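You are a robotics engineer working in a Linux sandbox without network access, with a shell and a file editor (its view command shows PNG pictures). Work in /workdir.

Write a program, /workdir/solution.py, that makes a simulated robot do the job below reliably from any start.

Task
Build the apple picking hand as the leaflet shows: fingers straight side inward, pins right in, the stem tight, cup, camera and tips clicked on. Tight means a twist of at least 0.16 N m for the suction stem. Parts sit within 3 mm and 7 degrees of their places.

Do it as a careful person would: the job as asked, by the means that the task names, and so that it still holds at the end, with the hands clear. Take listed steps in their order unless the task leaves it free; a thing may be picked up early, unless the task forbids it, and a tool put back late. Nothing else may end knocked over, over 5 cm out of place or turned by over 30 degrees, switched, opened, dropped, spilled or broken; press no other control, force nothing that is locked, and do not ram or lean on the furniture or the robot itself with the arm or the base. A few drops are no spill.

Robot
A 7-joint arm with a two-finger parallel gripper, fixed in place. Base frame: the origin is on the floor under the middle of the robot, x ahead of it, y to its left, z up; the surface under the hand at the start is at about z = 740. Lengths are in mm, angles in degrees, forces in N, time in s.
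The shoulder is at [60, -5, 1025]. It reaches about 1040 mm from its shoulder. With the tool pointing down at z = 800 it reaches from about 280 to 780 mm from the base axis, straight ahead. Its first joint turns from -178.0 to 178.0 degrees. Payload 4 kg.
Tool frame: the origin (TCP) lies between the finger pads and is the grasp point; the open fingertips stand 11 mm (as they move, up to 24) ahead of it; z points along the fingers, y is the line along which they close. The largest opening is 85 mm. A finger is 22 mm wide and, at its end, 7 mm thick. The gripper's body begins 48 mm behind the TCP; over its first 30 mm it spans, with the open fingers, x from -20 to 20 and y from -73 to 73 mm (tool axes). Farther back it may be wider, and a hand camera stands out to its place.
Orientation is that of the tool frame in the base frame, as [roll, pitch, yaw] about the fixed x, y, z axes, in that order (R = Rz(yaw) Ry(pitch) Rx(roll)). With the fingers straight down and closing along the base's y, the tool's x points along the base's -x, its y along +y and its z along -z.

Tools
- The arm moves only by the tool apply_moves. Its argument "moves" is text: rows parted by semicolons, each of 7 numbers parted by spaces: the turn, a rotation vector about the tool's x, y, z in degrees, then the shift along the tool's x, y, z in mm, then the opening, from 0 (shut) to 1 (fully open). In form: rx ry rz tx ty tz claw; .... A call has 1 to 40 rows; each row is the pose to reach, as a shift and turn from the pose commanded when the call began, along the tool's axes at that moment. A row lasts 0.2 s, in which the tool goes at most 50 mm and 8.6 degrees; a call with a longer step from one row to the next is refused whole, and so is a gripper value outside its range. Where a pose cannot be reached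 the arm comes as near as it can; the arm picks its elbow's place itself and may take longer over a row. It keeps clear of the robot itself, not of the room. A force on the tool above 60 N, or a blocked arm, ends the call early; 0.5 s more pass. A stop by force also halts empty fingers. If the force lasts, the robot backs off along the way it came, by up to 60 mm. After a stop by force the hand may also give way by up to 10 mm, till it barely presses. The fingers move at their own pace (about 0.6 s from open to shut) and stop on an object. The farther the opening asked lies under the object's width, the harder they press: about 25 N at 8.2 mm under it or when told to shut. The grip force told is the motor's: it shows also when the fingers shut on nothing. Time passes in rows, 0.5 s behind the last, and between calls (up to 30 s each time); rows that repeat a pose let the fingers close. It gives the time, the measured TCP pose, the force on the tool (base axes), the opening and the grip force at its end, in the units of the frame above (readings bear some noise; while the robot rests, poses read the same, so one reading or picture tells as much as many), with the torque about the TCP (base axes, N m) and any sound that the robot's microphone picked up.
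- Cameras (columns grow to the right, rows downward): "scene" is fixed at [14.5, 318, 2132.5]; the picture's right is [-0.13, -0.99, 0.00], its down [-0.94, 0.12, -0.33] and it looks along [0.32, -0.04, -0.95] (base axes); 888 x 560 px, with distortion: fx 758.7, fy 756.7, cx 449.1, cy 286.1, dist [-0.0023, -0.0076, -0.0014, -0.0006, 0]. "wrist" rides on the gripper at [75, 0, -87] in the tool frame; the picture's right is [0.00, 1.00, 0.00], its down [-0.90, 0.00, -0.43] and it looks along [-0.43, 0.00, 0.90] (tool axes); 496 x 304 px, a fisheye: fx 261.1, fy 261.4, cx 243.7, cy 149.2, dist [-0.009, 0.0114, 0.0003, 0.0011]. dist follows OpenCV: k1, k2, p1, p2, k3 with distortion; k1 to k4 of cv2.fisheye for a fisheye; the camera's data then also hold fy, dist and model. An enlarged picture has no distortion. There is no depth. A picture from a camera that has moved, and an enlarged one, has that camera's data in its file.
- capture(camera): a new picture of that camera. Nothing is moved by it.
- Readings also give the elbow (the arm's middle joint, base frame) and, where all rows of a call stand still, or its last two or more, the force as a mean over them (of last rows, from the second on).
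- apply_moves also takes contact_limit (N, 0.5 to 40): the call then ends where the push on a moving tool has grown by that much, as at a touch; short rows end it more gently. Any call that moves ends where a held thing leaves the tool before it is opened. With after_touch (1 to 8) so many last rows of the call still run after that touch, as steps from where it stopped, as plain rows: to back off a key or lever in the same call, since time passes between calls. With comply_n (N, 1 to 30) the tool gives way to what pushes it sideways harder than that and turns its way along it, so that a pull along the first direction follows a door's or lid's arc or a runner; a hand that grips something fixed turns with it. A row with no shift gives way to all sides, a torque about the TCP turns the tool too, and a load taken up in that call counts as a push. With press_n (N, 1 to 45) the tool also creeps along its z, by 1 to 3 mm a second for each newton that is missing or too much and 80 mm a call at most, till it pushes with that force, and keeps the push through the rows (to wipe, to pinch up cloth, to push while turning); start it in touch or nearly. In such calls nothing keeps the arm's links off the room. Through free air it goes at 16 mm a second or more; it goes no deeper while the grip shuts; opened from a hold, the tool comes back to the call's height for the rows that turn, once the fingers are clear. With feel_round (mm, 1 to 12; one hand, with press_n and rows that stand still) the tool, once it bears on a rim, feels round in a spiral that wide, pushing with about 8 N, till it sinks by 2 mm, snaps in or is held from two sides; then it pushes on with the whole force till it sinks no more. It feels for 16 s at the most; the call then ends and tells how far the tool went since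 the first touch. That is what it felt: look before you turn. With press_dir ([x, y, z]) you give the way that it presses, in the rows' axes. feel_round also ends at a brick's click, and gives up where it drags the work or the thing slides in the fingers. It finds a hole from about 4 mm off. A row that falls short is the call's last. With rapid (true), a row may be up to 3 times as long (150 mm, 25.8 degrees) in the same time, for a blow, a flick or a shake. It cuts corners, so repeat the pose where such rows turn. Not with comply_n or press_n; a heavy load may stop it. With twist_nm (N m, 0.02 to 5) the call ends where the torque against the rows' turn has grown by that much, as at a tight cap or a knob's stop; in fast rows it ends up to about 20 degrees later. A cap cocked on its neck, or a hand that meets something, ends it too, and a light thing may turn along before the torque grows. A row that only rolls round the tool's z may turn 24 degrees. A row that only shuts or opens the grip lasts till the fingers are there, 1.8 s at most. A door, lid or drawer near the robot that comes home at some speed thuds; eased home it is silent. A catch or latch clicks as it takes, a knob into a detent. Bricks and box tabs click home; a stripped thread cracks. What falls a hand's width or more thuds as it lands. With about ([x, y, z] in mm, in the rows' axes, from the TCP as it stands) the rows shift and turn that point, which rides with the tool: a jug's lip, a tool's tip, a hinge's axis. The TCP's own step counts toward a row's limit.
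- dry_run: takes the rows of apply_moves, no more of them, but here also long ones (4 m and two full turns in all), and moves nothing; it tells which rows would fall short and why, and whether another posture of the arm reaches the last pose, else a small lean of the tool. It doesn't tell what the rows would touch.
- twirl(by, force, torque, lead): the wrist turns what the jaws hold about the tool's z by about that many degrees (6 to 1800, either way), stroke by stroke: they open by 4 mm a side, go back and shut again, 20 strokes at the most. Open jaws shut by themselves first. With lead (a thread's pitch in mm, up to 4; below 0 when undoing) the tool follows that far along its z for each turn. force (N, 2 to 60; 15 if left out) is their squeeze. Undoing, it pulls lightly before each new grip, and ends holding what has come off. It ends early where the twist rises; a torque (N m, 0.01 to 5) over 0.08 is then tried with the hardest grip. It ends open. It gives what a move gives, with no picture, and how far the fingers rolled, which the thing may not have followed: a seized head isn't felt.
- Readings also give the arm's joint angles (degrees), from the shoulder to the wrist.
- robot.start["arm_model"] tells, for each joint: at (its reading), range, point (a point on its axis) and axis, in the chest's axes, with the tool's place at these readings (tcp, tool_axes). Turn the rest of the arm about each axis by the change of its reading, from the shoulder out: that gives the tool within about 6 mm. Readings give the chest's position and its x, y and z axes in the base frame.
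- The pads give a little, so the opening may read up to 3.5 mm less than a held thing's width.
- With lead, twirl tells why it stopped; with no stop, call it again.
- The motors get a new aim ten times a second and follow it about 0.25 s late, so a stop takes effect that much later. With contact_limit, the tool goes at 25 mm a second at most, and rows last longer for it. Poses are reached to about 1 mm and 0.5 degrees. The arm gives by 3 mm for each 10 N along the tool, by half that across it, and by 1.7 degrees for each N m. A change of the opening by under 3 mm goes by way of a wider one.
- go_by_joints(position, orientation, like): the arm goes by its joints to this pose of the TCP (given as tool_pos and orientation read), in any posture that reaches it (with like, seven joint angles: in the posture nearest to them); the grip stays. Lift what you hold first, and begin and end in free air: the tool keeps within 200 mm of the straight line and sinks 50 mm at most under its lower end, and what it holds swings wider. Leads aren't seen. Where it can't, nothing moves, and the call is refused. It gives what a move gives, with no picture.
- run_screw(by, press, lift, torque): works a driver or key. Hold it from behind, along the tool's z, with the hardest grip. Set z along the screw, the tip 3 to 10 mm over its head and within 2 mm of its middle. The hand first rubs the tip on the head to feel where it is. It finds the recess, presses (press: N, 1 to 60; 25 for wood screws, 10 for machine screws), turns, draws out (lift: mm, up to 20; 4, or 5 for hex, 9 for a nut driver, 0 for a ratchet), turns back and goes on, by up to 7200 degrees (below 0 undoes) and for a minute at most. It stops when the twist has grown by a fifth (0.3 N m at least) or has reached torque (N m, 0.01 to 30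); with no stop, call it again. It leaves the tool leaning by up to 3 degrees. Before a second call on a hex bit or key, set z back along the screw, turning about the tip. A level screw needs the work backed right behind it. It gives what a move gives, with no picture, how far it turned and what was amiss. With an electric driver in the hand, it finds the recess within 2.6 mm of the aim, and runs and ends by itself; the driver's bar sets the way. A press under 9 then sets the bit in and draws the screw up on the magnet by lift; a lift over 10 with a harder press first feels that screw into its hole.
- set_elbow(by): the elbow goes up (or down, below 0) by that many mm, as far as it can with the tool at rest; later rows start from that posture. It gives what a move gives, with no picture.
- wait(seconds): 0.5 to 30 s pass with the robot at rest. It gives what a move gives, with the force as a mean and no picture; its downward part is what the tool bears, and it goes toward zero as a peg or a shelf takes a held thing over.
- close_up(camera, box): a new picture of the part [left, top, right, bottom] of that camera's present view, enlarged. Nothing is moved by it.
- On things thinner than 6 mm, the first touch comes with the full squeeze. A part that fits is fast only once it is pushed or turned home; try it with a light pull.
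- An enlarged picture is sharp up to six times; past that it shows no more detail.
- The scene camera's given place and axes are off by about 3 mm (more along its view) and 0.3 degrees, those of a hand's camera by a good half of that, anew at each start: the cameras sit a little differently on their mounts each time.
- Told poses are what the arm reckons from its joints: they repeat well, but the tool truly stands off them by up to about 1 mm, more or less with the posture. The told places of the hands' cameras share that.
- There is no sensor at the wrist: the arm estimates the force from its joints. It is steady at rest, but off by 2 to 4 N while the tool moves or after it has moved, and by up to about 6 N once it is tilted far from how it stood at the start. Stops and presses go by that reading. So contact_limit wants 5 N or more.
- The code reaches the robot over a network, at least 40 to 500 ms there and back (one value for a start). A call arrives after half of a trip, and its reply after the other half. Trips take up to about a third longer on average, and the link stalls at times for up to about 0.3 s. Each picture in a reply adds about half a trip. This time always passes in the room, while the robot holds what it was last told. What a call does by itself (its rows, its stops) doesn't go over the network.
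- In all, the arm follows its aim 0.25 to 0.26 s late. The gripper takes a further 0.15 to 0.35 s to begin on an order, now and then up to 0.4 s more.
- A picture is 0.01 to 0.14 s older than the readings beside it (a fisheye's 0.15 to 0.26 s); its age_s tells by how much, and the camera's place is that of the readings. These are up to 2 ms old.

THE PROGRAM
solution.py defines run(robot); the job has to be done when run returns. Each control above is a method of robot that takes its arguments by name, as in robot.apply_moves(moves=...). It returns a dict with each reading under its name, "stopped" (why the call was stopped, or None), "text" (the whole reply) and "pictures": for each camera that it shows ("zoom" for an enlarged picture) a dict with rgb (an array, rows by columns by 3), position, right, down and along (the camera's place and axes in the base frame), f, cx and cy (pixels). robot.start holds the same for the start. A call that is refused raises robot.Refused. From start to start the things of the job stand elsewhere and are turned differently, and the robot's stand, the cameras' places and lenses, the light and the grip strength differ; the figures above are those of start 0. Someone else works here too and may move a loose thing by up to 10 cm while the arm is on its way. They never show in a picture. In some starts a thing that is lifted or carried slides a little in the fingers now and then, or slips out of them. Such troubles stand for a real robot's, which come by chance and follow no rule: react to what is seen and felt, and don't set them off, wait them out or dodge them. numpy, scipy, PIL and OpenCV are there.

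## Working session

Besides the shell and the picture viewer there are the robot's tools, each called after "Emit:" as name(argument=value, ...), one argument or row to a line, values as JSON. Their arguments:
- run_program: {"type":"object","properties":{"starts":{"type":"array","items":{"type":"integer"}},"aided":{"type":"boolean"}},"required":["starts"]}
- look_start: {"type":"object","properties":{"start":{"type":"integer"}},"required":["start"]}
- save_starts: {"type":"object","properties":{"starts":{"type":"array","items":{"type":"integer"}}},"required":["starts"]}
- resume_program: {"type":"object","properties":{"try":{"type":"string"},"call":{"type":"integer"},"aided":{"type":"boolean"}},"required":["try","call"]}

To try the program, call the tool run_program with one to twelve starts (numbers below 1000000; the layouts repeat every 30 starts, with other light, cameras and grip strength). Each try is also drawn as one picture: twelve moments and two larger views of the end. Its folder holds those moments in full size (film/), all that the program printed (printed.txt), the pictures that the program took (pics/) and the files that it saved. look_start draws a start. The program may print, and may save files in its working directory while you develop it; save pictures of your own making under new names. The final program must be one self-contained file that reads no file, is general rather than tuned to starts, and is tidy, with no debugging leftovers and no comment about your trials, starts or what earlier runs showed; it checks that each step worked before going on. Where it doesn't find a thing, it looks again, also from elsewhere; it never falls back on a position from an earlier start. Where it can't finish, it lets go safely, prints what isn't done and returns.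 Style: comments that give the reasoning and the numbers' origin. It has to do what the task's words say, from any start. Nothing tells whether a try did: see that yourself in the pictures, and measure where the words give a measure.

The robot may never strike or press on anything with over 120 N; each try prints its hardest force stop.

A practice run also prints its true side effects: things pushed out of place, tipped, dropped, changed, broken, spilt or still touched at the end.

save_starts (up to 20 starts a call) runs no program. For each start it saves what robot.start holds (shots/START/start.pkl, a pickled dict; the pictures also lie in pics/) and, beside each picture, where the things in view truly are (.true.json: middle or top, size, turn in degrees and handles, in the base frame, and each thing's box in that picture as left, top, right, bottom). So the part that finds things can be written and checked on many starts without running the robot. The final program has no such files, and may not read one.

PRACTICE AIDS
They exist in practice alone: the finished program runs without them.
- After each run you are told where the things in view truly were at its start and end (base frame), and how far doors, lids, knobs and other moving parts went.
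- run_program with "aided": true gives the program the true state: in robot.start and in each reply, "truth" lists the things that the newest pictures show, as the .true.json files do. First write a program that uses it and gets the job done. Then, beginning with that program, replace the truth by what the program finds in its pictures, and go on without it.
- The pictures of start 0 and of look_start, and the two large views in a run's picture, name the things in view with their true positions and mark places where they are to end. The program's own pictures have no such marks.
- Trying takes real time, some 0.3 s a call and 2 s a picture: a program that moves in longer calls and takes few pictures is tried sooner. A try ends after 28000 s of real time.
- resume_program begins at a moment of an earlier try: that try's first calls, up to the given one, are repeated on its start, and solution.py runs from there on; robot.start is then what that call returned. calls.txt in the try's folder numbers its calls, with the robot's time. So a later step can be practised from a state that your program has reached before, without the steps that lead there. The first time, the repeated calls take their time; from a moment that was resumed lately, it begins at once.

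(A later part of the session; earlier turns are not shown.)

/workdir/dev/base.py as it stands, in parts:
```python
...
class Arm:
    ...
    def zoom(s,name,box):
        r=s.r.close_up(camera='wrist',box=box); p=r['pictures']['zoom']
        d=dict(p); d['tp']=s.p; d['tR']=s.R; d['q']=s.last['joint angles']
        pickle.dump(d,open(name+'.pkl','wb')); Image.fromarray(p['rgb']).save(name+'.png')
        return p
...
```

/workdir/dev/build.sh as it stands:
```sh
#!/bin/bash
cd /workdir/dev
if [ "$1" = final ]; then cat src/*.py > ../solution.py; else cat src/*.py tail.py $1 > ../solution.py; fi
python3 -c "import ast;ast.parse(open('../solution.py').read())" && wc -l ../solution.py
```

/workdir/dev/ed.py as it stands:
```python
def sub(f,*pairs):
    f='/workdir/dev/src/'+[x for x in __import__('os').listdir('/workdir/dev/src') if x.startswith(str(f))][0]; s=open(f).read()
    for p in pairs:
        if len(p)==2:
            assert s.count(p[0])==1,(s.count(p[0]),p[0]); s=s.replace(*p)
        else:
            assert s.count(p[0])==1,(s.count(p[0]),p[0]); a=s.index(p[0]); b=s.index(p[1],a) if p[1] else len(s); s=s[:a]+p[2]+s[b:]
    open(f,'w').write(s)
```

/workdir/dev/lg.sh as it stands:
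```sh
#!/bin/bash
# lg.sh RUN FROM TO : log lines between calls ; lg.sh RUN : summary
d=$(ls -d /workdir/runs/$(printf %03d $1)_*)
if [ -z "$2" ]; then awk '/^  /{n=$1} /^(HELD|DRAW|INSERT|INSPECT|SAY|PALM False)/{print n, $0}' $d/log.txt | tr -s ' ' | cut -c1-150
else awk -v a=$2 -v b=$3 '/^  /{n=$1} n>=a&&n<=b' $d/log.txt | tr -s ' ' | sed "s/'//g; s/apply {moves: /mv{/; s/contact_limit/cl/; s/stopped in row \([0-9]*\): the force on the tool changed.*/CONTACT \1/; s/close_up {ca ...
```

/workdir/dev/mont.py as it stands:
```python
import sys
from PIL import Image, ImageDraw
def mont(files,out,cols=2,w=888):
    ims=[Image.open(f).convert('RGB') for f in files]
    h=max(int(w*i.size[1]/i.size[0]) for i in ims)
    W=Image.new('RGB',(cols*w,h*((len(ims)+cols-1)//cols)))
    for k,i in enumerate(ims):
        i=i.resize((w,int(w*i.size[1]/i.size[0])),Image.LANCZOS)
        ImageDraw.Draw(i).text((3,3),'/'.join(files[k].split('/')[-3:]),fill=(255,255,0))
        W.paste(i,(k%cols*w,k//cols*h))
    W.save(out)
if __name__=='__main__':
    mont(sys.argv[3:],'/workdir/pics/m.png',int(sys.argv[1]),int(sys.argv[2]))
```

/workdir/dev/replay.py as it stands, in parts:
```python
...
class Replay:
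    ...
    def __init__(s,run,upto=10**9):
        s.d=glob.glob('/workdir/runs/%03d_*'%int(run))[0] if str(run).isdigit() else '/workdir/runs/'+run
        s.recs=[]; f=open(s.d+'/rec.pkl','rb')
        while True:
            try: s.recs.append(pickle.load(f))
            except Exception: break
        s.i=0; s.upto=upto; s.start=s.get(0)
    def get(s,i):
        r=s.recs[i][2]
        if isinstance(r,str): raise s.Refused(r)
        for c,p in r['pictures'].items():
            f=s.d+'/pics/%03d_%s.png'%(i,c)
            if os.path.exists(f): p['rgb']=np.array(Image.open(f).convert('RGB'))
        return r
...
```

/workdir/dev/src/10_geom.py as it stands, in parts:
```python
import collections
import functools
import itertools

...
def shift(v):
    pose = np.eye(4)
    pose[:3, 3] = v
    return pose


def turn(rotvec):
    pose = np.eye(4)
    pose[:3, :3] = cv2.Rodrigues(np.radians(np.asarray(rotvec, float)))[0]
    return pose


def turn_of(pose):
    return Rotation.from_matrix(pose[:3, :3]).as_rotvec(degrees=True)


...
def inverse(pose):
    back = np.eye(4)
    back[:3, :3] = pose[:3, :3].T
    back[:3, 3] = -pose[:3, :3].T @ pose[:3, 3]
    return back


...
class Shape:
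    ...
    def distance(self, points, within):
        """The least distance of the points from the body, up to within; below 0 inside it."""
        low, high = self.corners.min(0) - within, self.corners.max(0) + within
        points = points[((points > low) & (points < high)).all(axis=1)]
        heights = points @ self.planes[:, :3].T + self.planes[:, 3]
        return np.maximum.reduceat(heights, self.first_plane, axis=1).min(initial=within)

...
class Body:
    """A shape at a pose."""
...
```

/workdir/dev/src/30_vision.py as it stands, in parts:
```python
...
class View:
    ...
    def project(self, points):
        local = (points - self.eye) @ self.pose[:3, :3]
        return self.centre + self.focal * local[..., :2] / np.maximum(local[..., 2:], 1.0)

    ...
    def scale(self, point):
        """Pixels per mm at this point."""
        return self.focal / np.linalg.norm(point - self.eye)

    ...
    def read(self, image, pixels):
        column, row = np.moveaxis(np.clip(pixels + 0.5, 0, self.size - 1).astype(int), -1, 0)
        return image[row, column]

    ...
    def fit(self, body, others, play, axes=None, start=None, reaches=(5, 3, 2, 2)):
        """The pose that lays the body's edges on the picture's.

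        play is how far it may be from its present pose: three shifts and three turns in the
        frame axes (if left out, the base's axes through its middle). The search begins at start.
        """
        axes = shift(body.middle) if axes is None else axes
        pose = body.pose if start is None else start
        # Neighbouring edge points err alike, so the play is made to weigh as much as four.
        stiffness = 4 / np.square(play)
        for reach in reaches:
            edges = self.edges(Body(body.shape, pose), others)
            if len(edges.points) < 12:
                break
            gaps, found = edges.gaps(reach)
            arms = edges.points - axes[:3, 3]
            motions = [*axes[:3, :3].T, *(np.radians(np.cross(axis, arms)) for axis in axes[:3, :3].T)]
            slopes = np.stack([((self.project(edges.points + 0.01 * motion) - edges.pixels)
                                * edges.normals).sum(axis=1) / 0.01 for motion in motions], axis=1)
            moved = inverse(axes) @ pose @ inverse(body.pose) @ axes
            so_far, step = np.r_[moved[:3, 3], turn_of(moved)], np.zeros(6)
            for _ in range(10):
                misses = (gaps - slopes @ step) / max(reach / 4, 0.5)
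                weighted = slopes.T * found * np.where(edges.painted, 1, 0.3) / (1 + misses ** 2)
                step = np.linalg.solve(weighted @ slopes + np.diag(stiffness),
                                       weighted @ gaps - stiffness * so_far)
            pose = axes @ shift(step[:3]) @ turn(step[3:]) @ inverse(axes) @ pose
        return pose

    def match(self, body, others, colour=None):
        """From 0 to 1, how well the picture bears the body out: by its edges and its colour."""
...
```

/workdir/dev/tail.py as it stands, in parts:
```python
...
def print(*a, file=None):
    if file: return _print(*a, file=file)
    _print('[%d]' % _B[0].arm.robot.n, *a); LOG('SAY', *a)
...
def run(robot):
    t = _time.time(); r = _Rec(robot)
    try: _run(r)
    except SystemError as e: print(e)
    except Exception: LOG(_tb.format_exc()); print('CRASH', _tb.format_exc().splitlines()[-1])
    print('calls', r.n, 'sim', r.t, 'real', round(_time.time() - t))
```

```bash
cd /workdir/dev; sed -i 's|d=$(ls -d /workdir/runs/$(printf %03d $1)_\*)|d=$(ls -d /workdir/runs/*$1 \| tail -1)|' lg.sh; sed -i "s|glob.glob('/workdir/runs/%03d_\*'%int(run))\[0\] if str(run).isdigit() else '/workdir/runs/'+run|sorted(glob.glob('/workdir/runs/*'+run))[-1]|" replay.py; for s in t30 t1 t3; do echo == $s; ./lg.sh $s | awk '/HELD/{print} /DRAW|PALM/{print} /INSPECT/{printf "%s %s %s %s %s %s %s| ", $3,$4,$5,$6,$7,$8,$9}' | sed 's/moved//; s/match//g' | cut -c1-170; done; ./lg.sh t2 22 31; cd ../runs; python3 ../dev/mont.py 3 496 013_start2/v030* $(ls 013_start30/*insp* | head -1) $(ls 013_start1/*insp* | head -1)
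```

```text
== t30
19 HELD air filter  [ 0.16 -0.09 0.05 0.28 -0.11 -0.02] foot [ 0.11 -0.21 0.05]  0.97
air filter [-0.42 1.38]  0.76 | 39 HELD suction stem  [-0.21 -0.09 -0.08 0.18 -1.03 0.02] foot [-0.44 -0.13 -0.07]  0.90
suction stem [6.79 0.66]  0.93 | suction stem [0.89 0.79]  0.96 | 70 HELD suction cup  [ 0.75 -0.08 0.2 0.34 0.23 -0.01] foot [ 0.88 -0.27 0.2 ]  0.78
suction cup [0.27 0.2 ]  0.85| 89 HELD camera  [-0.41 0.26 -0.02 -0.05 -0.68 0.01] foot [-0.69 0.28 -0.02]  0.79
camera [-0.79 1.1 ]  0.91 | 109 HELD finger  [ 0.06 0.07 0.16 0.28 -1.25 0.01] foot [-1.58 -0.29 0.14]  0.78
111 HELD finger  [-0.16 -0.03 0.08 0.09 -0.41 0.22] foot [-0.7 -0.16 0.06]  0.78
finger [0.77 0.3 ]  0.91 | 132 HELD finger  [-1.06 -0. 0.62 0.51 -2.11 -0.08] foot [-3.85 -0.68 0.57]  0.81
134 HELD finger  [ 0.02 0. -0. 0.01 0.01 -0.01] foot [ 0.03 -0.01 0. ]  0.81
finger [-0.01 0.41]  0.86  | 155 HELD finger  [ 0.1 -0.07 0.11 -0.03 -0.22 -0.18] foot [-0.19 -0.05 0.14]  0.88
finger [-0.11 0.06]  0.94  | 174 DRAW [-0.17 0.62 0.45] 0.72
177 HELD pin  [-0.35 -0.04 -0.01 0.03 0.27 -0.09] foot [-0.28 -0.11 -0.2 ]  0.81
177 PALM False [549.5 309.43 791.56 -0. -0. 0.14] seen 0.10  0.83
pin [0.16 0.49]  0.80  | 196 DRAW [-0.47 0.74 0.03] 0.83
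199 HELD pin  [ 0.04 -0.06 0.1 0.05 -0.8 -0.11] foot [-0.17 -0.15 0.65]  0.64
199 PALM False [549.62 309.57 791.56 -0. -0. 0.15] seen 0.11  0.40
pin [0.14 0.49]  0.70  | 220 DRAW [-0.83 -0.36 0.03] 0.85
226 HELD pin  [ 0.09 -0.01 0.02 -0. -0.02 0. ] foot [ 0.09 -0.01 0. ]  0.69
226 PALM False [549.01 309.94 791.56 -0. -0. 0.15] seen 0.07  0.32
pin [0.78 1.6 ]  0.97 | 246 HELD finger tip  [-0.3 -0.04 -2.01 0.04 1.47 0. ] foot [-0.02 -0.05 -2. ]  1.00
248 HELD finger tip  [ 0.05 0.01 0. 0. 0.08 -0. ] foot [0.06 0.01 0.01]  0.98
finger tip [-0.68 0.53]  0.97 | 268 HELD finger tip  [-0.05 -0.01 0.03 0. -0.41 -0.01] foot [-0.13 -0.01 0.03]  0.96
finger tip [0.17 0.32]  1.00 | 288 HELD finger tip  [ 0.18 -0. 0.12 -0.02 -0.15 -0. ] foot [0.16 0. 0.12]  0.99
finger tip [-0.04 0.37]  0.98 | 
== t1
22 HELD air filter  [ 0.04 -0.03 -0.01 0.14 -0.19 0. ] foot [-0.04 -0.09 -0.01]  0.95
air filter [-0.87 1.02]  0.76 | 42 HELD suction stem  [-0.06 0.02 -0. 0.07 -0.94 0. ] foot [-0.27 0.01 -0.01]  0.93
suction stem [6.53 0.53]  0.94 | suction stem [0.84 0.85]  0.95 | 73 HELD suction cup  [-0.02 -0.06 0.29 0.36 -0.17 0. ] foot [-0.11 -0.26 0.29]  0.79
suction cup [0.42 0.38]  0.83 | 92 HELD camera  [-2.52 -0.02 3.87 0.33 0.64 -0.37] foot [-2.2 -0.17 3.91]  0.90
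94 HELD camera  [-0.02 0.02 0. 0.2 -0.03 -0.31] foot [-0.03 -0.06 -0. ]  0.93
camera [-2.46 0.43]  0.85  | 115 HELD finger  [-0.04 0.03 -0.02 -0.16 -0.42 0.17] foot [-0.57 0.16 -0.18]  0.85
finger [-0.04 0.15]  0.95  | 136 HELD finger  [-0.78 -0.04 -0.13 0.39 0.09 0.01] foot [-0.66 -0.52 -0.08]  0.78
finger [3.16 0.31]  0.89  | finger [2.07 0.71]  0.84  | finger [0.92 0.44]  0.81  | 178 HELD finger  [-0. -0.03 0.1 0.02 -0.16 -0.21] foot [-0.22 -0.09 0.13]  0.66
finger [-0.16 0.21]  0.93  | 198 DRAW [ 0.49 0.92 -0.23] 0.64
201 HELD pin  [ 0.55 -0.07 0.22 -0.02 -1.1 -0.32] foot [ 0.6 -0.3 1.01]  0.78
201 PALM False [650.17 210.41 791.31 -0. -0. 0.1 ] seen 0.04  0.00
pin [-0.48 0.51]  0.86  | 220 DRAW [0.07 0.26 0.18] 0.76
224 HELD pin  [-0.04 -0.19 0.08 0.04 -0.54 -0.09] foot [-0.17 -0.26 0.45]  0.70
224 PALM False [649.98 210. 791.32 -0. 0. 0.15] seen 0.12  0.75
pin [0.1 0.43]  1.00  | 244 DRAW [ 0.52 -0.33 -0.22] 0.64
248 HELD pin  [ 0.08 -0.05 0.1 -0.05 0.03 0.29] foot [0.09 0.19 0.08]  0.86
248 PALM False [649.7 210.09 791.31 -0. -0. 0.19] seen 0.00  0.78
pin [0.12 0.91]  0.67  | 
== t3
19 HELD air filter  [ 0.25 0.25 0.11 0.24 0.15 -0.03] foot [0.31 0.14 0.11]  0.89
air filter [-0.96 0.43]  0.65 | 39 HELD suction stem  [ 0.25 0.03 0.11 -0.05 -0.95 -0.02] foot [0.03 0.04 0.1 ]  0.87
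suction stem [6.92 0.5 ]  0.95| suction stem [1.02 0.74]  0.98 | 70 HELD suction cup  [-0.23 -0.05 0.2 0.14 -0.2 0.01] foot [-0.34 -0.13 0.2 ]  0.86
suction cup [0.3 0.03]  0.88 | 92 HELD camera  [-0.04 0.23 0.1 -0.11 -0.84 0.11] foot [-0.36 0.27 0.1 ]  0.80
camera [-0.7 1.15]  0.91  | 112 HELD finger  [-1.16 0.07 0.18 0.3 -2.32 0.32] foot [-4.2 -0.33 0.13]  0.91
114 HELD finger  [ 0.07 -0. 0.06 -0.03 0.24 0.05] foot [0.39 0.03 0.08]  0.75
finger [0.76 0.09]  0.91  | 135 HELD finger  [-0.05 0.1 0.01 0.68 -0.27 0.49] foot [-0.41 -0.86 -0.03]  0.75
finger [0.76 0.15]  0.96  | 157 HELD finger  [-0.41 -0.05 -0.15 -0.22 -0.17 -0.04] foot [-0.64 0.23 -0.1 ]  0.76
finger [0.18 0.06]  0.91  | 176 DRAW [0.09 0.15 0.1 ] 0.82
179 HELD pin  [-0.16 0.11 0.03 -0.16 0.31 0.32] foot [-0.06 0.38 -0.19]  0.79
179 PALM False [550.01 209.84 791.04 -0. 0. 0.14] seen 0.13  0.55
pin [0.15 0.83]  0.88  | 198 DRAW [0.22 0.29 0.13] 0.76
202 HELD pin  [-0.23 -0.1 -0.07 0.13 -0.06 -0.26] foot [-0.25 -0.32 -0.04]  0.76
202 PALM False [550.16 210.18 791.05 -0. 0. -0.14] seen 0.12  0.40
pin [0.15 0.71]  0.96  | 221 DRAW [0.23 0.31 0.16] 0.58
225 HELD pin  [-0.35 -0.04 -0.03 -0.01 0.17 0.01] foot [-0.33 -0.03 -0.17]  0.88
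225 PALM False [549.35 210.31 791.03 -0. 0. -0.06] seen 0.00  1.00
pin [12.4 0.66]  0.79  | pin [0.87 0.09]  0.98  | 256 HELD finger tip  [-0.37 -0.02 -0.17 0.03 0.64 0. ] foot [-0.25 -0.03 -0.17]  1.00
finger tip [0.59 0.4 ]  1.00| 276 HELD finger tip  [-0.24 -0. -0.07 -0.04 0.29 0. ] foot [-0.18 0.01 -0.07]  0.99
finger tip [-0.27 0.43]  0.97 | 296 HELD finger tip  [-0. 0. 0.03 -0. 0.34 0. ] foot [0.06 0. 0.03]  1.00
finger tip [-0.32 0.24]  1.00 | 
 22 pic wrist 144
HELD air filter moved [ 0.04 0.02 -0.01 0.07 0.06 -0.01] foot [ 0.06 -0. -0.01] match 0.96
PALM True [599.59 209.81 790.44 -0. 0. -0.04] seen 0.80 match 0.82
PUT air filter tilt 2 roll 23 at [599.24 209.59 850.01] open 28 palm
 23 mv{2} t 41.2 [598.5 209.9 871.4] F [1.2 -0.5 1.2] w 12.1 q [ 7 51 -33 67 27 72 6] 
 24 mv{3 cl: 9.0} t 42.6 [599.5 209.1 866.1] F [1.6 -0.8 0.8] w 12.1 q [ 6 51 -33 68 27 70 6] 
 25 mv{8 cl: 7.0} t 44.9 [600.3 210.1 853.1] F [2.0 1.4 5.1] w 12.1 q [ 7 52 -32 69 28 69 5] 
 26 mv{8 press_n: 14.0} t 47.2 [600.4 210.1 853.0] F [-1.0 -0.4 15.0] w 12.1 q [ 7 52 -32 69 28 69 5] 
 27 mv{2} t 48.4 [600.4 210.1 853.0] F [0.7 0.5 9.0] w 12.1 q [ 7 52 -32 69 28 69 5] 
INSERT air filter 2.99 []
 28 mv{2} t 50.5 [600.4 210.1 853.1] F [0.2 -0.7 0.8] w 27.5 q [ 7 52 -32 69 28 69 5] 
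 29 mv{6} t 52.5 [600.3 211.8 898.3] F [2.1 0.3 1.4] w 27.5 q [ 7 49 -32 65 26 74 7] 
 30 pic wrist 144
PALM True [599.42 209.84 790.43 -0. 0. -0.09] seen 0.87 match 0.87
INSPECT air filter None match 0.45
SAY Trying again since the air filter is not on its seat.
 31 mv{7} t 55.1 [601.5 213.0 948.8] F [1.2 0.6 0.9] w 27.5 q [ 8 47 -33 60 25 82 9] 
```

View /workdir/pics/m.png

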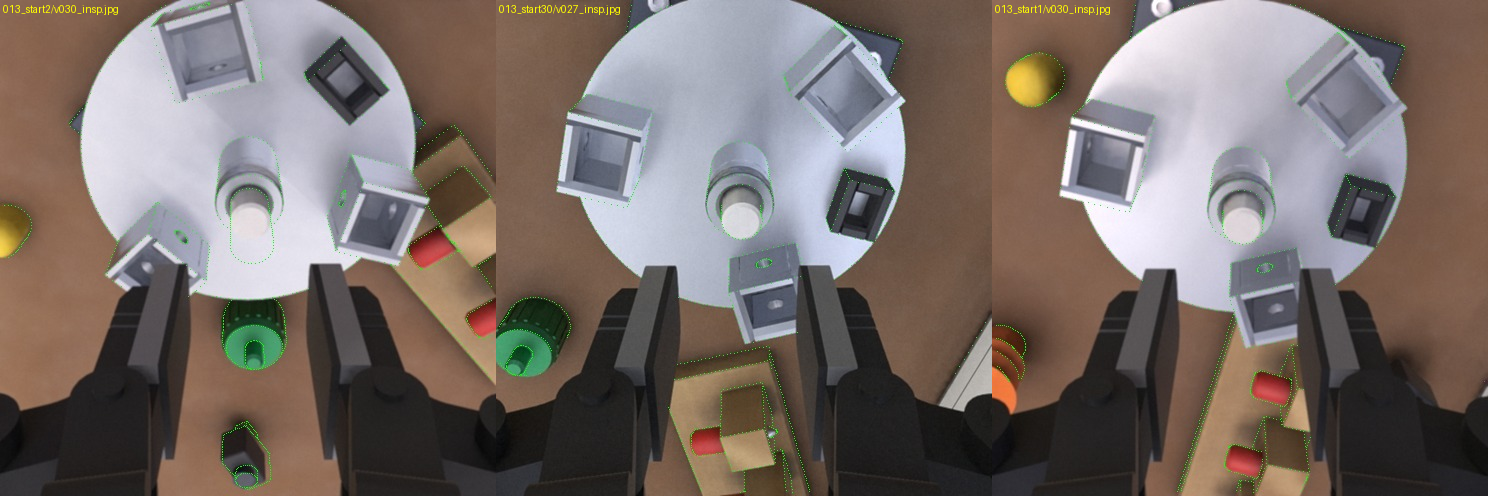

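```bash
cd /workdir/dev; ./lg.sh t2 6 21 | grep -v "^ .*pic"; echo; ./lg.sh t1 124 165 | grep -v "pic\|PALM\|UPDATE" | cut -c1-150; echo; ./lg.sh t3 225 244 | grep -v "pic" | cut -c1-150;  grep -h CALIB ../runs/013*/log.txt
```

```text
 6 mv{13} t 11.7 [602.3 209.0 940.8] F [2.9 -1.1 0.1] w 85.1 q [ 17 42 -8 64 6 74 -124] 
CALIB True [ 74.29 -0.2 -88.46 -19.97 -20.03 88.39]
UPDATE rack:0.78 pin:0.80 stem:0.77 tip:0.91 tip:0.98 tip:0.98 lter:0.83 | n 18
 9 mv{7} t 15.3 [661.3 265.4 908.6] F [1.9 -3.0 -0.1] w 85.1 q [ 22 56 -7 43 6 82 -123] 
UPDATE rack:0.65 nger:0.79 tip:0.96 lter:0.84 | n 18
PLAN air filter [662.05 265.74 738.38 0. -0. 0.11] tilt 5 roll 21 cost 0.0 1.5 open 28 hold [ 1.84 0. 42.75 -0. -174. -0. ] to palm
 11 mv{2} t 17.9 [661.3 265.3 908.7] F [2.0 -2.7 -0.4] w 28.4 q [ 21 56 -7 43 6 82 -123] 
 12 mv{20} t 22.7 [666.3 270.7 902.4] F [3.3 -0.4 -1.0] w 28.4 q [ 17 61 -26 36 23 88 -17] 
 13 mv{9} t 25.3 [667.7 272.0 831.2] F [0.1 1.0 0.7] w 28.4 q [ 18 69 -30 33 30 88 11] 
UPDATE lter:0.99 | n 18
PLAN air filter [661.93 266.48 738.4 0. -0. 0.12] tilt 5 roll 21 cost 0.0 1.1 open 28 hold [ 1.84 0. 42.75 -0. -174. -0. ] to palm
 15 mv{2} t 27.2 [667.7 272.0 831.2] F [0.1 0.8 0.5] w 28.4 q [ 18 69 -30 33 30 88 11] 
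 16 mv{12 cl: 9.0} t 30.3 [663.5 268.5 781.2] F [0.1 0.8 -0.6] w 28.4 q [ 17 71 -29 39 30 81 10] 
 17 mv{2} t 31.9 [664.3 268.3 781.7] F [0.7 0.4 1.0] w 12.1 q [ 17 71 -29 38 30 81 10] 
 18 mv{7} t 34.0 [663.8 268.6 811.9] F [1.6 0.6 -1.4] w 12.1 q [ 17 69 -29 37 29 84 10] 
PUT air filter tilt 6 roll 23 at [601.45 210.95 852.18] open 28 palm
 19 mv{11} t 37.2 [601.1 211.3 883.7] F [1.2 -1.9 0.9] w 12.1 q [ 9 53 -32 61 27 79 7] 
HELD air filter moved [ 1.78 0. -2.37 0.14 -3.38 -0.02] foot [ 0.3 -0.06 -2.3 ] match 0.93
PALM True [599.46 209.72 790.38 -0. 0. -0.13] seen 0.75 match 0.85
PUT air filter tilt 2 roll 23 at [599.16 209.47 849.97] open 28 palm
 21 mv{2} t 39.2 [600.0 209.6 871.8] F [1.0 0.3 1.1] w 12.1 q [ 7 51 -33 67 27 72 6] 

 124 mv{11} t 326.3 [718.6 434.9 907.5] F [-0.2 -0.4 0.0] w 34.4 q [ 34 67 2 21 -2 76 -21] 
 125 mv{2} t 327.7 [718.6 434.8 907.4] F [-0.6 0.0 0.6] w 60.4 q [ 34 67 2 21 -2 76 -21] 
PLAN finger [ 724.94 439.66 751.32 0.67 -0.64 -118.64] tilt 24 roll 28 cost 0.0 1.0 open 34.4 hold [-28.7 0. 87.85 0. 156. 0. ] to palm
 127 mv{2} t 330.3 [718.6 434.8 907.4] F [-1.1 -0.7 0.6] w 34.4 q [ 34 67 2 21 -2 76 -21] 
 128 mv{12} t 333.4 [708.9 413.8 889.1] F [-0.1 -1.6 -0.4] w 34.4 q [ 24 58 -11 47 -4 55 36] 
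PLAN finger [ 722.97 440. 751.18 -0.82 -0.54 -121.31] tilt 23 roll 25 cost 0.0 0.8 open 34.4 hold [-28.7 0. 87.85 0. 156. 0. ] to palm
 130 mv{2} t 335.5 [708.8 416.5 888.6] F [0.9 -0.6 0.1] w 34.4 q [ 25 59 -10 45 -4 57 32] 
 131 mv{11 cl: 9.0} t 338.4 [719.2 432.7 843.6] F [-0.7 -1.1 0.1] w 34.4 q [26 64 -9 41 -4 55 32] 
 132 mv{2} t 339.8 [719.2 432.7 843.9] F [-0.7 -1.3 0.2] w 18.4 q [26 64 -9 41 -4 55 32] 
 133 mv{6} t 341.7 [719.7 433.4 867.4] F [-0.3 -1.6 -1.1] w 18.4 q [26 63 -9 39 -4 58 31] 
PUT finger tilt 23 roll 105 at [677.89 162.04 883.62] open 34.4 palm
 134 mv{20} t 346.5 [676.5 161.5 947.9] F [-0.2 -0.4 -0.2] w 18.4 q [ 0 62 -21 30 -4 98 108] 
 135 mv{2} t 347.5 [676.7 161.7 926.4] F [-0.3 -1.7 -0.7] w 18.4 q [ -1 62 -21 32 -4 95 109] 
HELD finger moved [-0.78 -0.04 -0.13 0.39 0.09 0.01] foot [-0.66 -0.52 -0.08] match 0.78
PUT finger tilt 23 roll 105 at [676.88 163.03 883.85] open 34.4 palm
 137 mv{2} t 349.7 [675.9 163.6 917.7] F [-0.2 -0.9 -0.3] w 18.4 q [ -1 62 -21 35 -4 92 110] 
 138 mv{3 cl: 9.0} t 350.9 [676.6 163.1 910.3] F [-0.1 -0.4 1.2] w 18.4 q [ -1 62 -21 35 -4 92 110] 
 139 mv{12 cl: 7.0} t 354.0 [677.0 162.7 884.0] F [-1.7 -1.5 0.8] w 18.4 q [ -2 63 -21 38 -4 88 111] 
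 140 mv{8 press_n: 14.0} t 356.2 [677.3 162.7 883.8] F [-4.9 -2.7 13.9] w 18.4 q [ -2 63 -21 38 -4 88 111] 
 141 mv{2} t 357.3 [677.1 162.5 883.8] F [-2.2 -1.2 8.5] w 18.4 q [ -2 63 -21 39 -4 88 111] 
INSERT finger -0.05 []
 142 mv{2} t 359.1 [677.0 162.5 883.9] F [-1.5 -0.5 0.4] w 34.4 q [ -2 63 -21 39 -4 88 111] 
 143 mv{6} t 361.0 [686.3 143.9 923.3] F [-1.0 -0.2 0.1] w 34.4 q [ -2 64 -21 29 -4 97 111] 
INSPECT finger [3.16 0.31] match 0.89
 145 mv{2} t 363.2 [686.3 144.1 923.3] F [-1.3 -0.7 -0.4] w 0.0 q [ -2 64 -21 29 -4 97 111] 
 146 mv{6} t 365.0 [672.5 171.2 980.6] F [0.1 -0.8 0.9] w 0.0 q [ 12 51 -12 41 10 89 101] 
 147 mv{12 cl: 9.0} t 368.1 [672.4 171.6 929.3] F [-0.5 -0.4 -0.3] w 0.0 q [ 11 52 -12 48 10 81 100] 
 148 mv{13 cl: 7.0} t 370.1 [673.1 171.0 922.3] F [-0.7 -1.3 0.5] w 0.0 q [ 11 52 -12 49 10 80 100] CONTACT 7
 149 mv{8 press_n: 25.0} t 372.4 [674.9 171.8 922.3] F [-3.5 -1.4 24.8] w 0.0 q [ 11 51 -12 50 10 78 100] 
 150 mv{3} t 373.7 [674.0 171.5 922.3] F [-1.7 -1.1 17.2] w 0.0 q [ 11 52 -12 50 10 79 100] 
 151 mv{3} t 374.9 [671.0 170.1 922.4] F [1.6 1.0 5.8] w 0.0 q [ 11 52 -12 49 10 80 100] 
 152 mv{4} t 376.4 [672.0 171.3 975.1] F [-0.6 0.4 1.2] w 0.0 q [ 12 51 -13 40 10 90 101] 
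 153 mv{2} t 378.0 [671.9 171.3 974.9] F [0.6 -0.5 -0.5] w 40.0 q [ 12 51 -12 41 10 89 101] 
INSPECT finger [2.07 0.71] match 0.84
 155 mv{2} t 380.0 [671.9 171.3 974.9] F [-0.2 -0.3 -0.1] w 0.0 q [ 12 51 -12 41 10 89 101] 
 156 mv{2} t 381.1 [672.3 171.9 978.1] F [-0.6 -0.5 1.2] w 0.0 q [ 12 51 -12 41 10 89 101] 
 157 mv{11 cl: 9.0} t 383.9 [672.1 171.6 928.9] F [0.0 -1.5 1.1] w 0.0 q [ 11 51 -13 49 11 80 100] 
 158 mv{13 cl: 7.0} t 385.9 [673.1 172.3 922.3] F [0.2 0.0 0.7] w 0.0 q [ 11 52 -13 50 11 80 100] CONTACT 7
 159 mv{8 press_n: 25.0} t 388.2 [673.6 172.2 922.3] F [-3.1 -1.5 24.1] w 0.0 q [ 11 51 -13 51 11 78 100] 
 160 mv{3} t 389.4 [673.1 171.9 922.2] F [-1.1 -1.8 14.8] w 0.0 q [ 11 51 -13 51 11 78 100] 
 161 mv{3} t 390.7 [672.0 171.3 922.2] F [0.7 -0.8 7.0] w 0.0 q [ 11 52 -13 48 11 81 100] 
 162 mv{4} t 392.2 [671.6 171.9 973.3] F [-1.3 -1.5 0.0] w 0.0 q [ 12 51 -13 41 11 89 100] 
 163 mv{2} t 393.8 [671.5 171.8 973.5] F [-0.7 0.0 1.1] w 40.0 q [ 12 51 -13 42 11 89 100] 
INSPECT finger [0.92 0.44] match 0.81
 165 mv{11} t 397.2 [716.4 457.9 909.3] F [0.4 0.2 0.7] w 40.0 q [ 33 67 -14 23 14 72 102] 

HELD pin moved [-0.35 -0.04 -0.03 -0.01 0.17 0.01] foot [-0.33 -0.03 -0.17] match 0.88
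PALM False [549.35 210.31 791.03 -0. 0. -0.06] seen 0.00 match 1.00
PUT pin tilt 9 roll -147 at [590.42 281.35 817.06] open 29 palm
 226 mv{2} t 539.2 [609.6 316.1 817.9] F [0.0 -0.7 -1.0] w 12.9 q [ 38 64 20 43 -13 83 -146] 
 227 mv{4 cl: 9.0} t 540.7 [604.1 306.0 816.9] F [0.2 0.7 -0.9] w 12.9 q [ 38 63 20 47 -12 81 -145] 
 228 mv{13 cl: 7.0} t 544.0 [590.6 281.3 817.3] F [0.2 -1.2 -0.9] w 12.9 q [ 38 59 20 56 -12 76 -142] 
 229 mv{8 press_n: 14.0} t 546.3 [590.0 281.0 817.7] F [10.4 10.5 -4.5] w 12.9 q [ 38 58 20 58 -12 74 -142] 
 230 mv{2} t 547.4 [590.1 281.0 817.6] F [7.6 8.5 -2.4] w 12.9 q [ 38 58 20 57 -12 74 -142] 
INSERT pin -0.51 []
 231 mv{2} t 549.3 [590.2 281.0 817.5] F [-0.2 -0.4 -0.9] w 29.2 q [ 38 58 20 57 -12 74 -142] 
 232 mv{6} t 551.2 [592.0 282.4 866.0] F [0.5 0.4 -3.5] w 29.2 q [ 38 56 21 52 -11 82 -142] 
PALM True [549.96 209.97 791.05 -0. 0. 0.07] seen 0.21 match 0.89
INSPECT pin [12.4 0.66] match 0.79
 234 mv{2} t 553.2 [591.9 282.5 865.7] F [0.6 0.1 -3.6] w 0.0 q [ 38 56 20 52 -11 82 -142] 
 235 mv{20} t 558.0 [596.8 291.5 927.7] F [0.3 0.3 -0.1] w 0.0 q [ 27 47 -3 57 2 76 -47] 
 236 mv{17} t 562.1 [599.9 298.1 869.0] F [0.2 -0.3 -0.9] w 0.0 q [ 21 52 -19 60 15 70 23] 
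 237 mv{11 cl: 9.0} t 565.0 [600.2 299.1 819.3] F [-0.1 1.0 -1.1] w 0.0 q [ 20 55 -19 63 17 64 22] 
 238 mv{14 cl: 7.0} t 567.9 [592.1 284.1 820.8] F [1.8 1.4 -1.2] w 0.0 q [ 19 53 -19 69 17 60 22] CONTACT 10
 239 mv{8 press_n: 25.0} t 570.1 [591.2 284.0 821.4] F [16.7 19.7 -6.3] w 0.0 q [ 18 52 -20 71 17 58 22] 
 240 mv{2} t 571.2 [591.6 284.0 820.9] F [10.6 14.3 -1.3] w 0.0 q [ 18 52 -20 70 17 59 22] 
 241 mv{4} t 572.7 [596.2 288.0 815.4] F [0.8 0.0 -0.3] w 0.0 q [ 20 56 -18 64 17 65 21] 
 242 mv{4} t 574.1 [600.2 298.7 870.1] F [0.3 0.6 -1.0] w 0.0 q [ 20 52 -19 61 16 70 22] 
 243 mv{2} t 575.7 [600.4 298.3 870.2] F [0.4 0.7 -0.6] w 40.0 q [ 20 52 -19 61 16 70 22] 
PALM True [550.17 209.66 791.03 -0. 0. 0.28] seen 0.25 match 0.87
INSPECT pin [0.87 0.09] match 0.98
CALIB True [ 76.45   0.34 -89.91 -20.01 -20.08  88.38]
CALIB True [ 74.29  -0.2  -88.46 -19.97 -20.03  88.39]
CALIB True [ 77.71  -0.09 -88.42 -19.93 -19.91  88.4 ]
CALIB True [ 74.79   1.28 -88.64 -19.99 -19.99  88.44]
```

```bash
cd /workdir/dev; python3 - <<'E'
from ed import sub
sub(10,("import collections\n","import collections\nimport contextlib\n"))
sub(30,
("""        # Neighbouring edge points err alike""","""        return pose

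    def match""","""        # Neighbouring edge points err alike, so the play is made to weigh as much as four. A seventh
        # unknown lets blur swell or shrink the outline, which would else pass for a change of distance.
        stiffness = 4 / np.square([*play, 2.0])
        for reach in reaches:
            edges = self.edges(Body(body.shape, pose), others)
            if len(edges.points) < 12:
                break
            gaps, found = edges.gaps(reach)
            arms = edges.points - axes[:3, 3]
            motions = [*axes[:3, :3].T, *(np.radians(np.cross(axis, arms)) for axis in axes[:3, :3].T),
                       edges.outward / self.scale(body.middle)]
            slopes = np.stack([((self.project(edges.points + 0.01 * motion) - edges.pixels)
                                * edges.normals).sum(axis=1) / 0.01 for motion in motions], axis=1)
            moved = inverse(axes) @ pose @ inverse(body.pose) @ axes
            so_far, step = np.r_[moved[:3, 3], turn_of(moved), 0], np.zeros(7)
            for _ in range(10):
                misses = (gaps - slopes @ step) / max(reach / 4, 0.5)
                weighted = slopes.T * found * np.where(edges.painted, 1, 0.3) / (1 + misses ** 2)
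                step = np.linalg.solve(weighted @ slopes + np.diag(stiffness),
                                       weighted @ gaps - stiffness * so_far)
            pose = axes @ shift(step[:3]) @ turn(step[3:6]) @ inverse(axes) @ pose
"""))
s=open('tail.py').read()
s=s.replace("print('CRASH', _tb.format_exc().splitlines()[-1])","raise").replace("    except SystemError as e: print(e)\n","")
open('tail.py','w').write(s)
E
./build.sh; for s in t2 t1 t30; do python3 replay.py $s 120 2>&1 | tail -1; grep "CALIB\|HELD\|INSP" /tmp/rp/log.txt | tr -s ' ' | cut -c1-120; grep PALM /tmp/rp/log.txt | head -1; done
```

```text
1773 ../solution.py
KeyError: 'rgb'
KeyError: 'rgb'
KeyError: 'rgb'
```

```bash
cd /workdir/runs; ls 013_start2/pics | head -12; ls 013_start2/pics | wc -l; ls 013_start30/pics | wc -l;  grep -c close_up 013_start30/log.txt; ls 010_start0/pics | wc -l; grep -c close_up 010_start0/log.txt; ls 013_start30/pics | grep png | tr '\n' ' '
```

```text
000_scene.json
000_scene.png
000_wrist.json
000_wrist.png
003_zoom.json
003_zoom.png
004_zoom.json
004_zoom.png
006_zoom.json
006_zoom.png
009_zoom.json
009_zoom.png
192
132
64
170
83
000_scene.png 000_wrist.png 003_zoom.png 004_zoom.png 005_zoom.png 008_zoom.png 009_zoom.png 011_zoom.png 015_zoom.png 023_zoom.png 032_zoom.png 036_zoom.png 040_zoom.png 047_zoom.png 057_zoom.png 072_zoom.png 075_zoom.png 079_zoom.png 086_zoom.png 094_zoom.png 097_zoom.png 100_zoom.png 107_zoom.png 116_zoom.png 119_zoom.png 122_zoom.png 129_zoom.png 131_zoom.png 140_zoom.png 143_zoom.png 146_zoom.png 154_zoom.png 156_zoom.png 165_zoom.png 168_zoom.png 171_zoom.png 179_zoom.png 188_zoom.png 191_zoom.png 194_zoom.png 200_zoom.png 203_zoom.png 211_zoom.png 215_zoom.png 218_zoom.png 223_zoom.png 227_zoom.png 235_zoom.png 238_zoom.png 244_zoom.png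 249_zoom.png 256_zoom.png 264_zoom.png 267_zoom.png 271_zoom.png 277_zoom.png 279_zoom.png 287_zoom.png 291_zoom.png 294_zoom.png 300_zoom.png 308_zoom.png 312_zoom.png 315_zoom.png 321_zoom.png 329_zoom.png 
```

```bash
cd /workdir/dev; python3 - <<'E'
s=open('replay.py').read()
s=s.replace("        s.i=0; s.upto","        s.zoom=dict(zip([i for i,r in enumerate(s.recs) if r[0]=='close_up'],sorted(glob.glob(s.d+'/pics/*_zoom.png'))))\n        s.i=0; s.upto")
s=s.replace("f=s.d+'/pics/%03d_%s.png'%(i,c)","f=s.zoom[i] if c=='zoom' else s.d+'/pics/%03d_%s.png'%(i,c)")
open('replay.py','w').write(s)
E
for s in t2 t1 t30; do python3 replay.py $s 120 2>&1 | tail -1; grep "CALIB\|HELD\|INSP" /tmp/rp/log.txt | tr -s ' ' | cut -c1-120; grep PALM /tmp/rp/log.txt | head -1; done; head -12 ../runs/013_start30/calls.txt
```

```text
diverged at 7: apply_moves vs recorded close_up
diverged at 10: apply_moves vs recorded close_up
end 121
CALIB True [ 74.77 1.28 -88.65 -19.99 -19.99 88.45]
HELD air filter moved [ 0.16 -0.13 0.06 0.2 -0.3 -0.02] foot [ 0.03 -0.21 0.07] match 0.97
INSPECT air filter [0.04 1.08] match 0.76
HELD suction stem moved [-0.16 -0.09 -0.11 0.17 -1.03 0.02] foot [-0.39 -0.12 -0.1 ] match 0.91
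INSPECT suction stem [6.99 0.79] match 0.93
INSPECT suction stem [1.05 0.91] match 0.96
HELD suction cup moved [ 0.71 -0.08 0.28 0.32 0.29 -0.01] foot [ 0.87 -0.26 0.28] match 0.78
INSPECT suction cup [0.02 0.1 ] match 0.85
HELD camera moved [-0.27 0.21 -0.08 0.1 -0.25 -0.08] foot [-0.37 0.16 -0.08] match 0.81
INSPECT camera [-0.4 0.95] match 0.93
HELD finger moved [ 0.14 0.07 0.07 0.3 -1.22 0.08] foot [-1.46 -0.33 0.05] match 0.78
HELD finger moved [-0.11 -0.02 -0.03 0.06 -0.47 0.17] foot [-0.72 -0.11 -0.05] match 0.78
INSPECT finger [-0.07 0.2 ] match 0.92
PALM True [549.5  309.29 791.61  -0.    -0.     0.08] seen 0.76 match 0.83
1 1.2 s apply_moves
2 2.2 s go_by_joints
3 2.3 s close_up
4 2.7 s close_up
5 4.0 s close_up
6 8.4 s apply_moves
7 8.4 s close_up
8 8.6 s close_up
9 12.9 s apply_moves
10 13.0 s close_up
11 15.0 s apply_moves
12 17.0 s apply_moves
```

```bash
cd /workdir/dev; python3 replay.py t2 120 | tail -1; cut -c1-200 /tmp/rp/log.txt; head -9 ../runs/013_start2/log.txt | cut -c1-200; python3 mont.py 2 888 /tmp/rp/v005* ../runs/013_start2/v005*
```

```text
diverged at 7: apply_moves vs recorded close_up
  1 apply {'moves': 3} t 1.3 [529.8, -117.7, 1080.5] F [1.8, 1.0, 0.3] w 85.1 q [  12   27   44   71  -18   89 -150]   
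  2 go_by {} t 4.1 [467.5, -102.5, 1079.8] F [1.8, 0.8, -1.2] w 85.1 q [ -13   15    2   83    0   82 -120]   
  3 close_up {'camera': 'scene', 'box': [0, 0, 888, 560]}
  4 close_up {'camera': 'scene', 'box': [0, 0, 888, 560]}
  5 close_up {'camera': 'scene', 'box': [0, 0, 888, 560]}
UPDATE nger:0.91 nger:0.88 nger:0.88 pin:0.87 pin:0.94 pin:0.90  cup:0.92 stem:0.83  tip:1.00  tip:1.00  tip:1.00 mera:0.90 lter:0.54 lter:0.81 | n 18
  6 apply {'moves': 8} t 11.7 [602.3, 209.0, 940.8] F [2.9, -1.1, 0.1] w 85.1 q [  17   42   -8   64    6   74 -124]   
  1 apply {'moves': 3} t 1.3 [529.8, -117.7, 1080.5] F [1.8, 1.0, 0.3] w 85.1 q [  12   27   44   71  -18   89 -150]   
  2 go_by {} t 4.1 [467.5, -102.5, 1079.8] F [1.8, 0.8, -1.2] w 85.1 q [ -13   15    2   83    0   82 -120]   
  3 close_up {'camera': 'scene', 'box': [0, 0, 888, 560]}
  4 close_up {'camera': 'scene', 'box': [0, 0, 888, 560]}
  5 close_up {'camera': 'scene', 'box': [0, 0, 888, 560]}
UPDATE nger:0.95 nger:0.88 nger:0.88 pin:0.85 pin:0.92 pin:0.88  cup:0.91 stem:0.83  tip:1.00  tip:1.00  tip:1.00 mera:0.90 lter:0.81 | n 18
  6 apply {'moves': 13} t 11.7 [602.3, 209.0, 940.8] F [2.9, -1.1, 0.1] w 85.1 q [  17   42   -8   64    6   74 -124]   
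  7 close_up {'camera': 'wrist', 'box': [104, 10, 384, 290]}
CALIB True [ 74.29  -0.2  -88.46 -19.97 -20.03  88.39]
```

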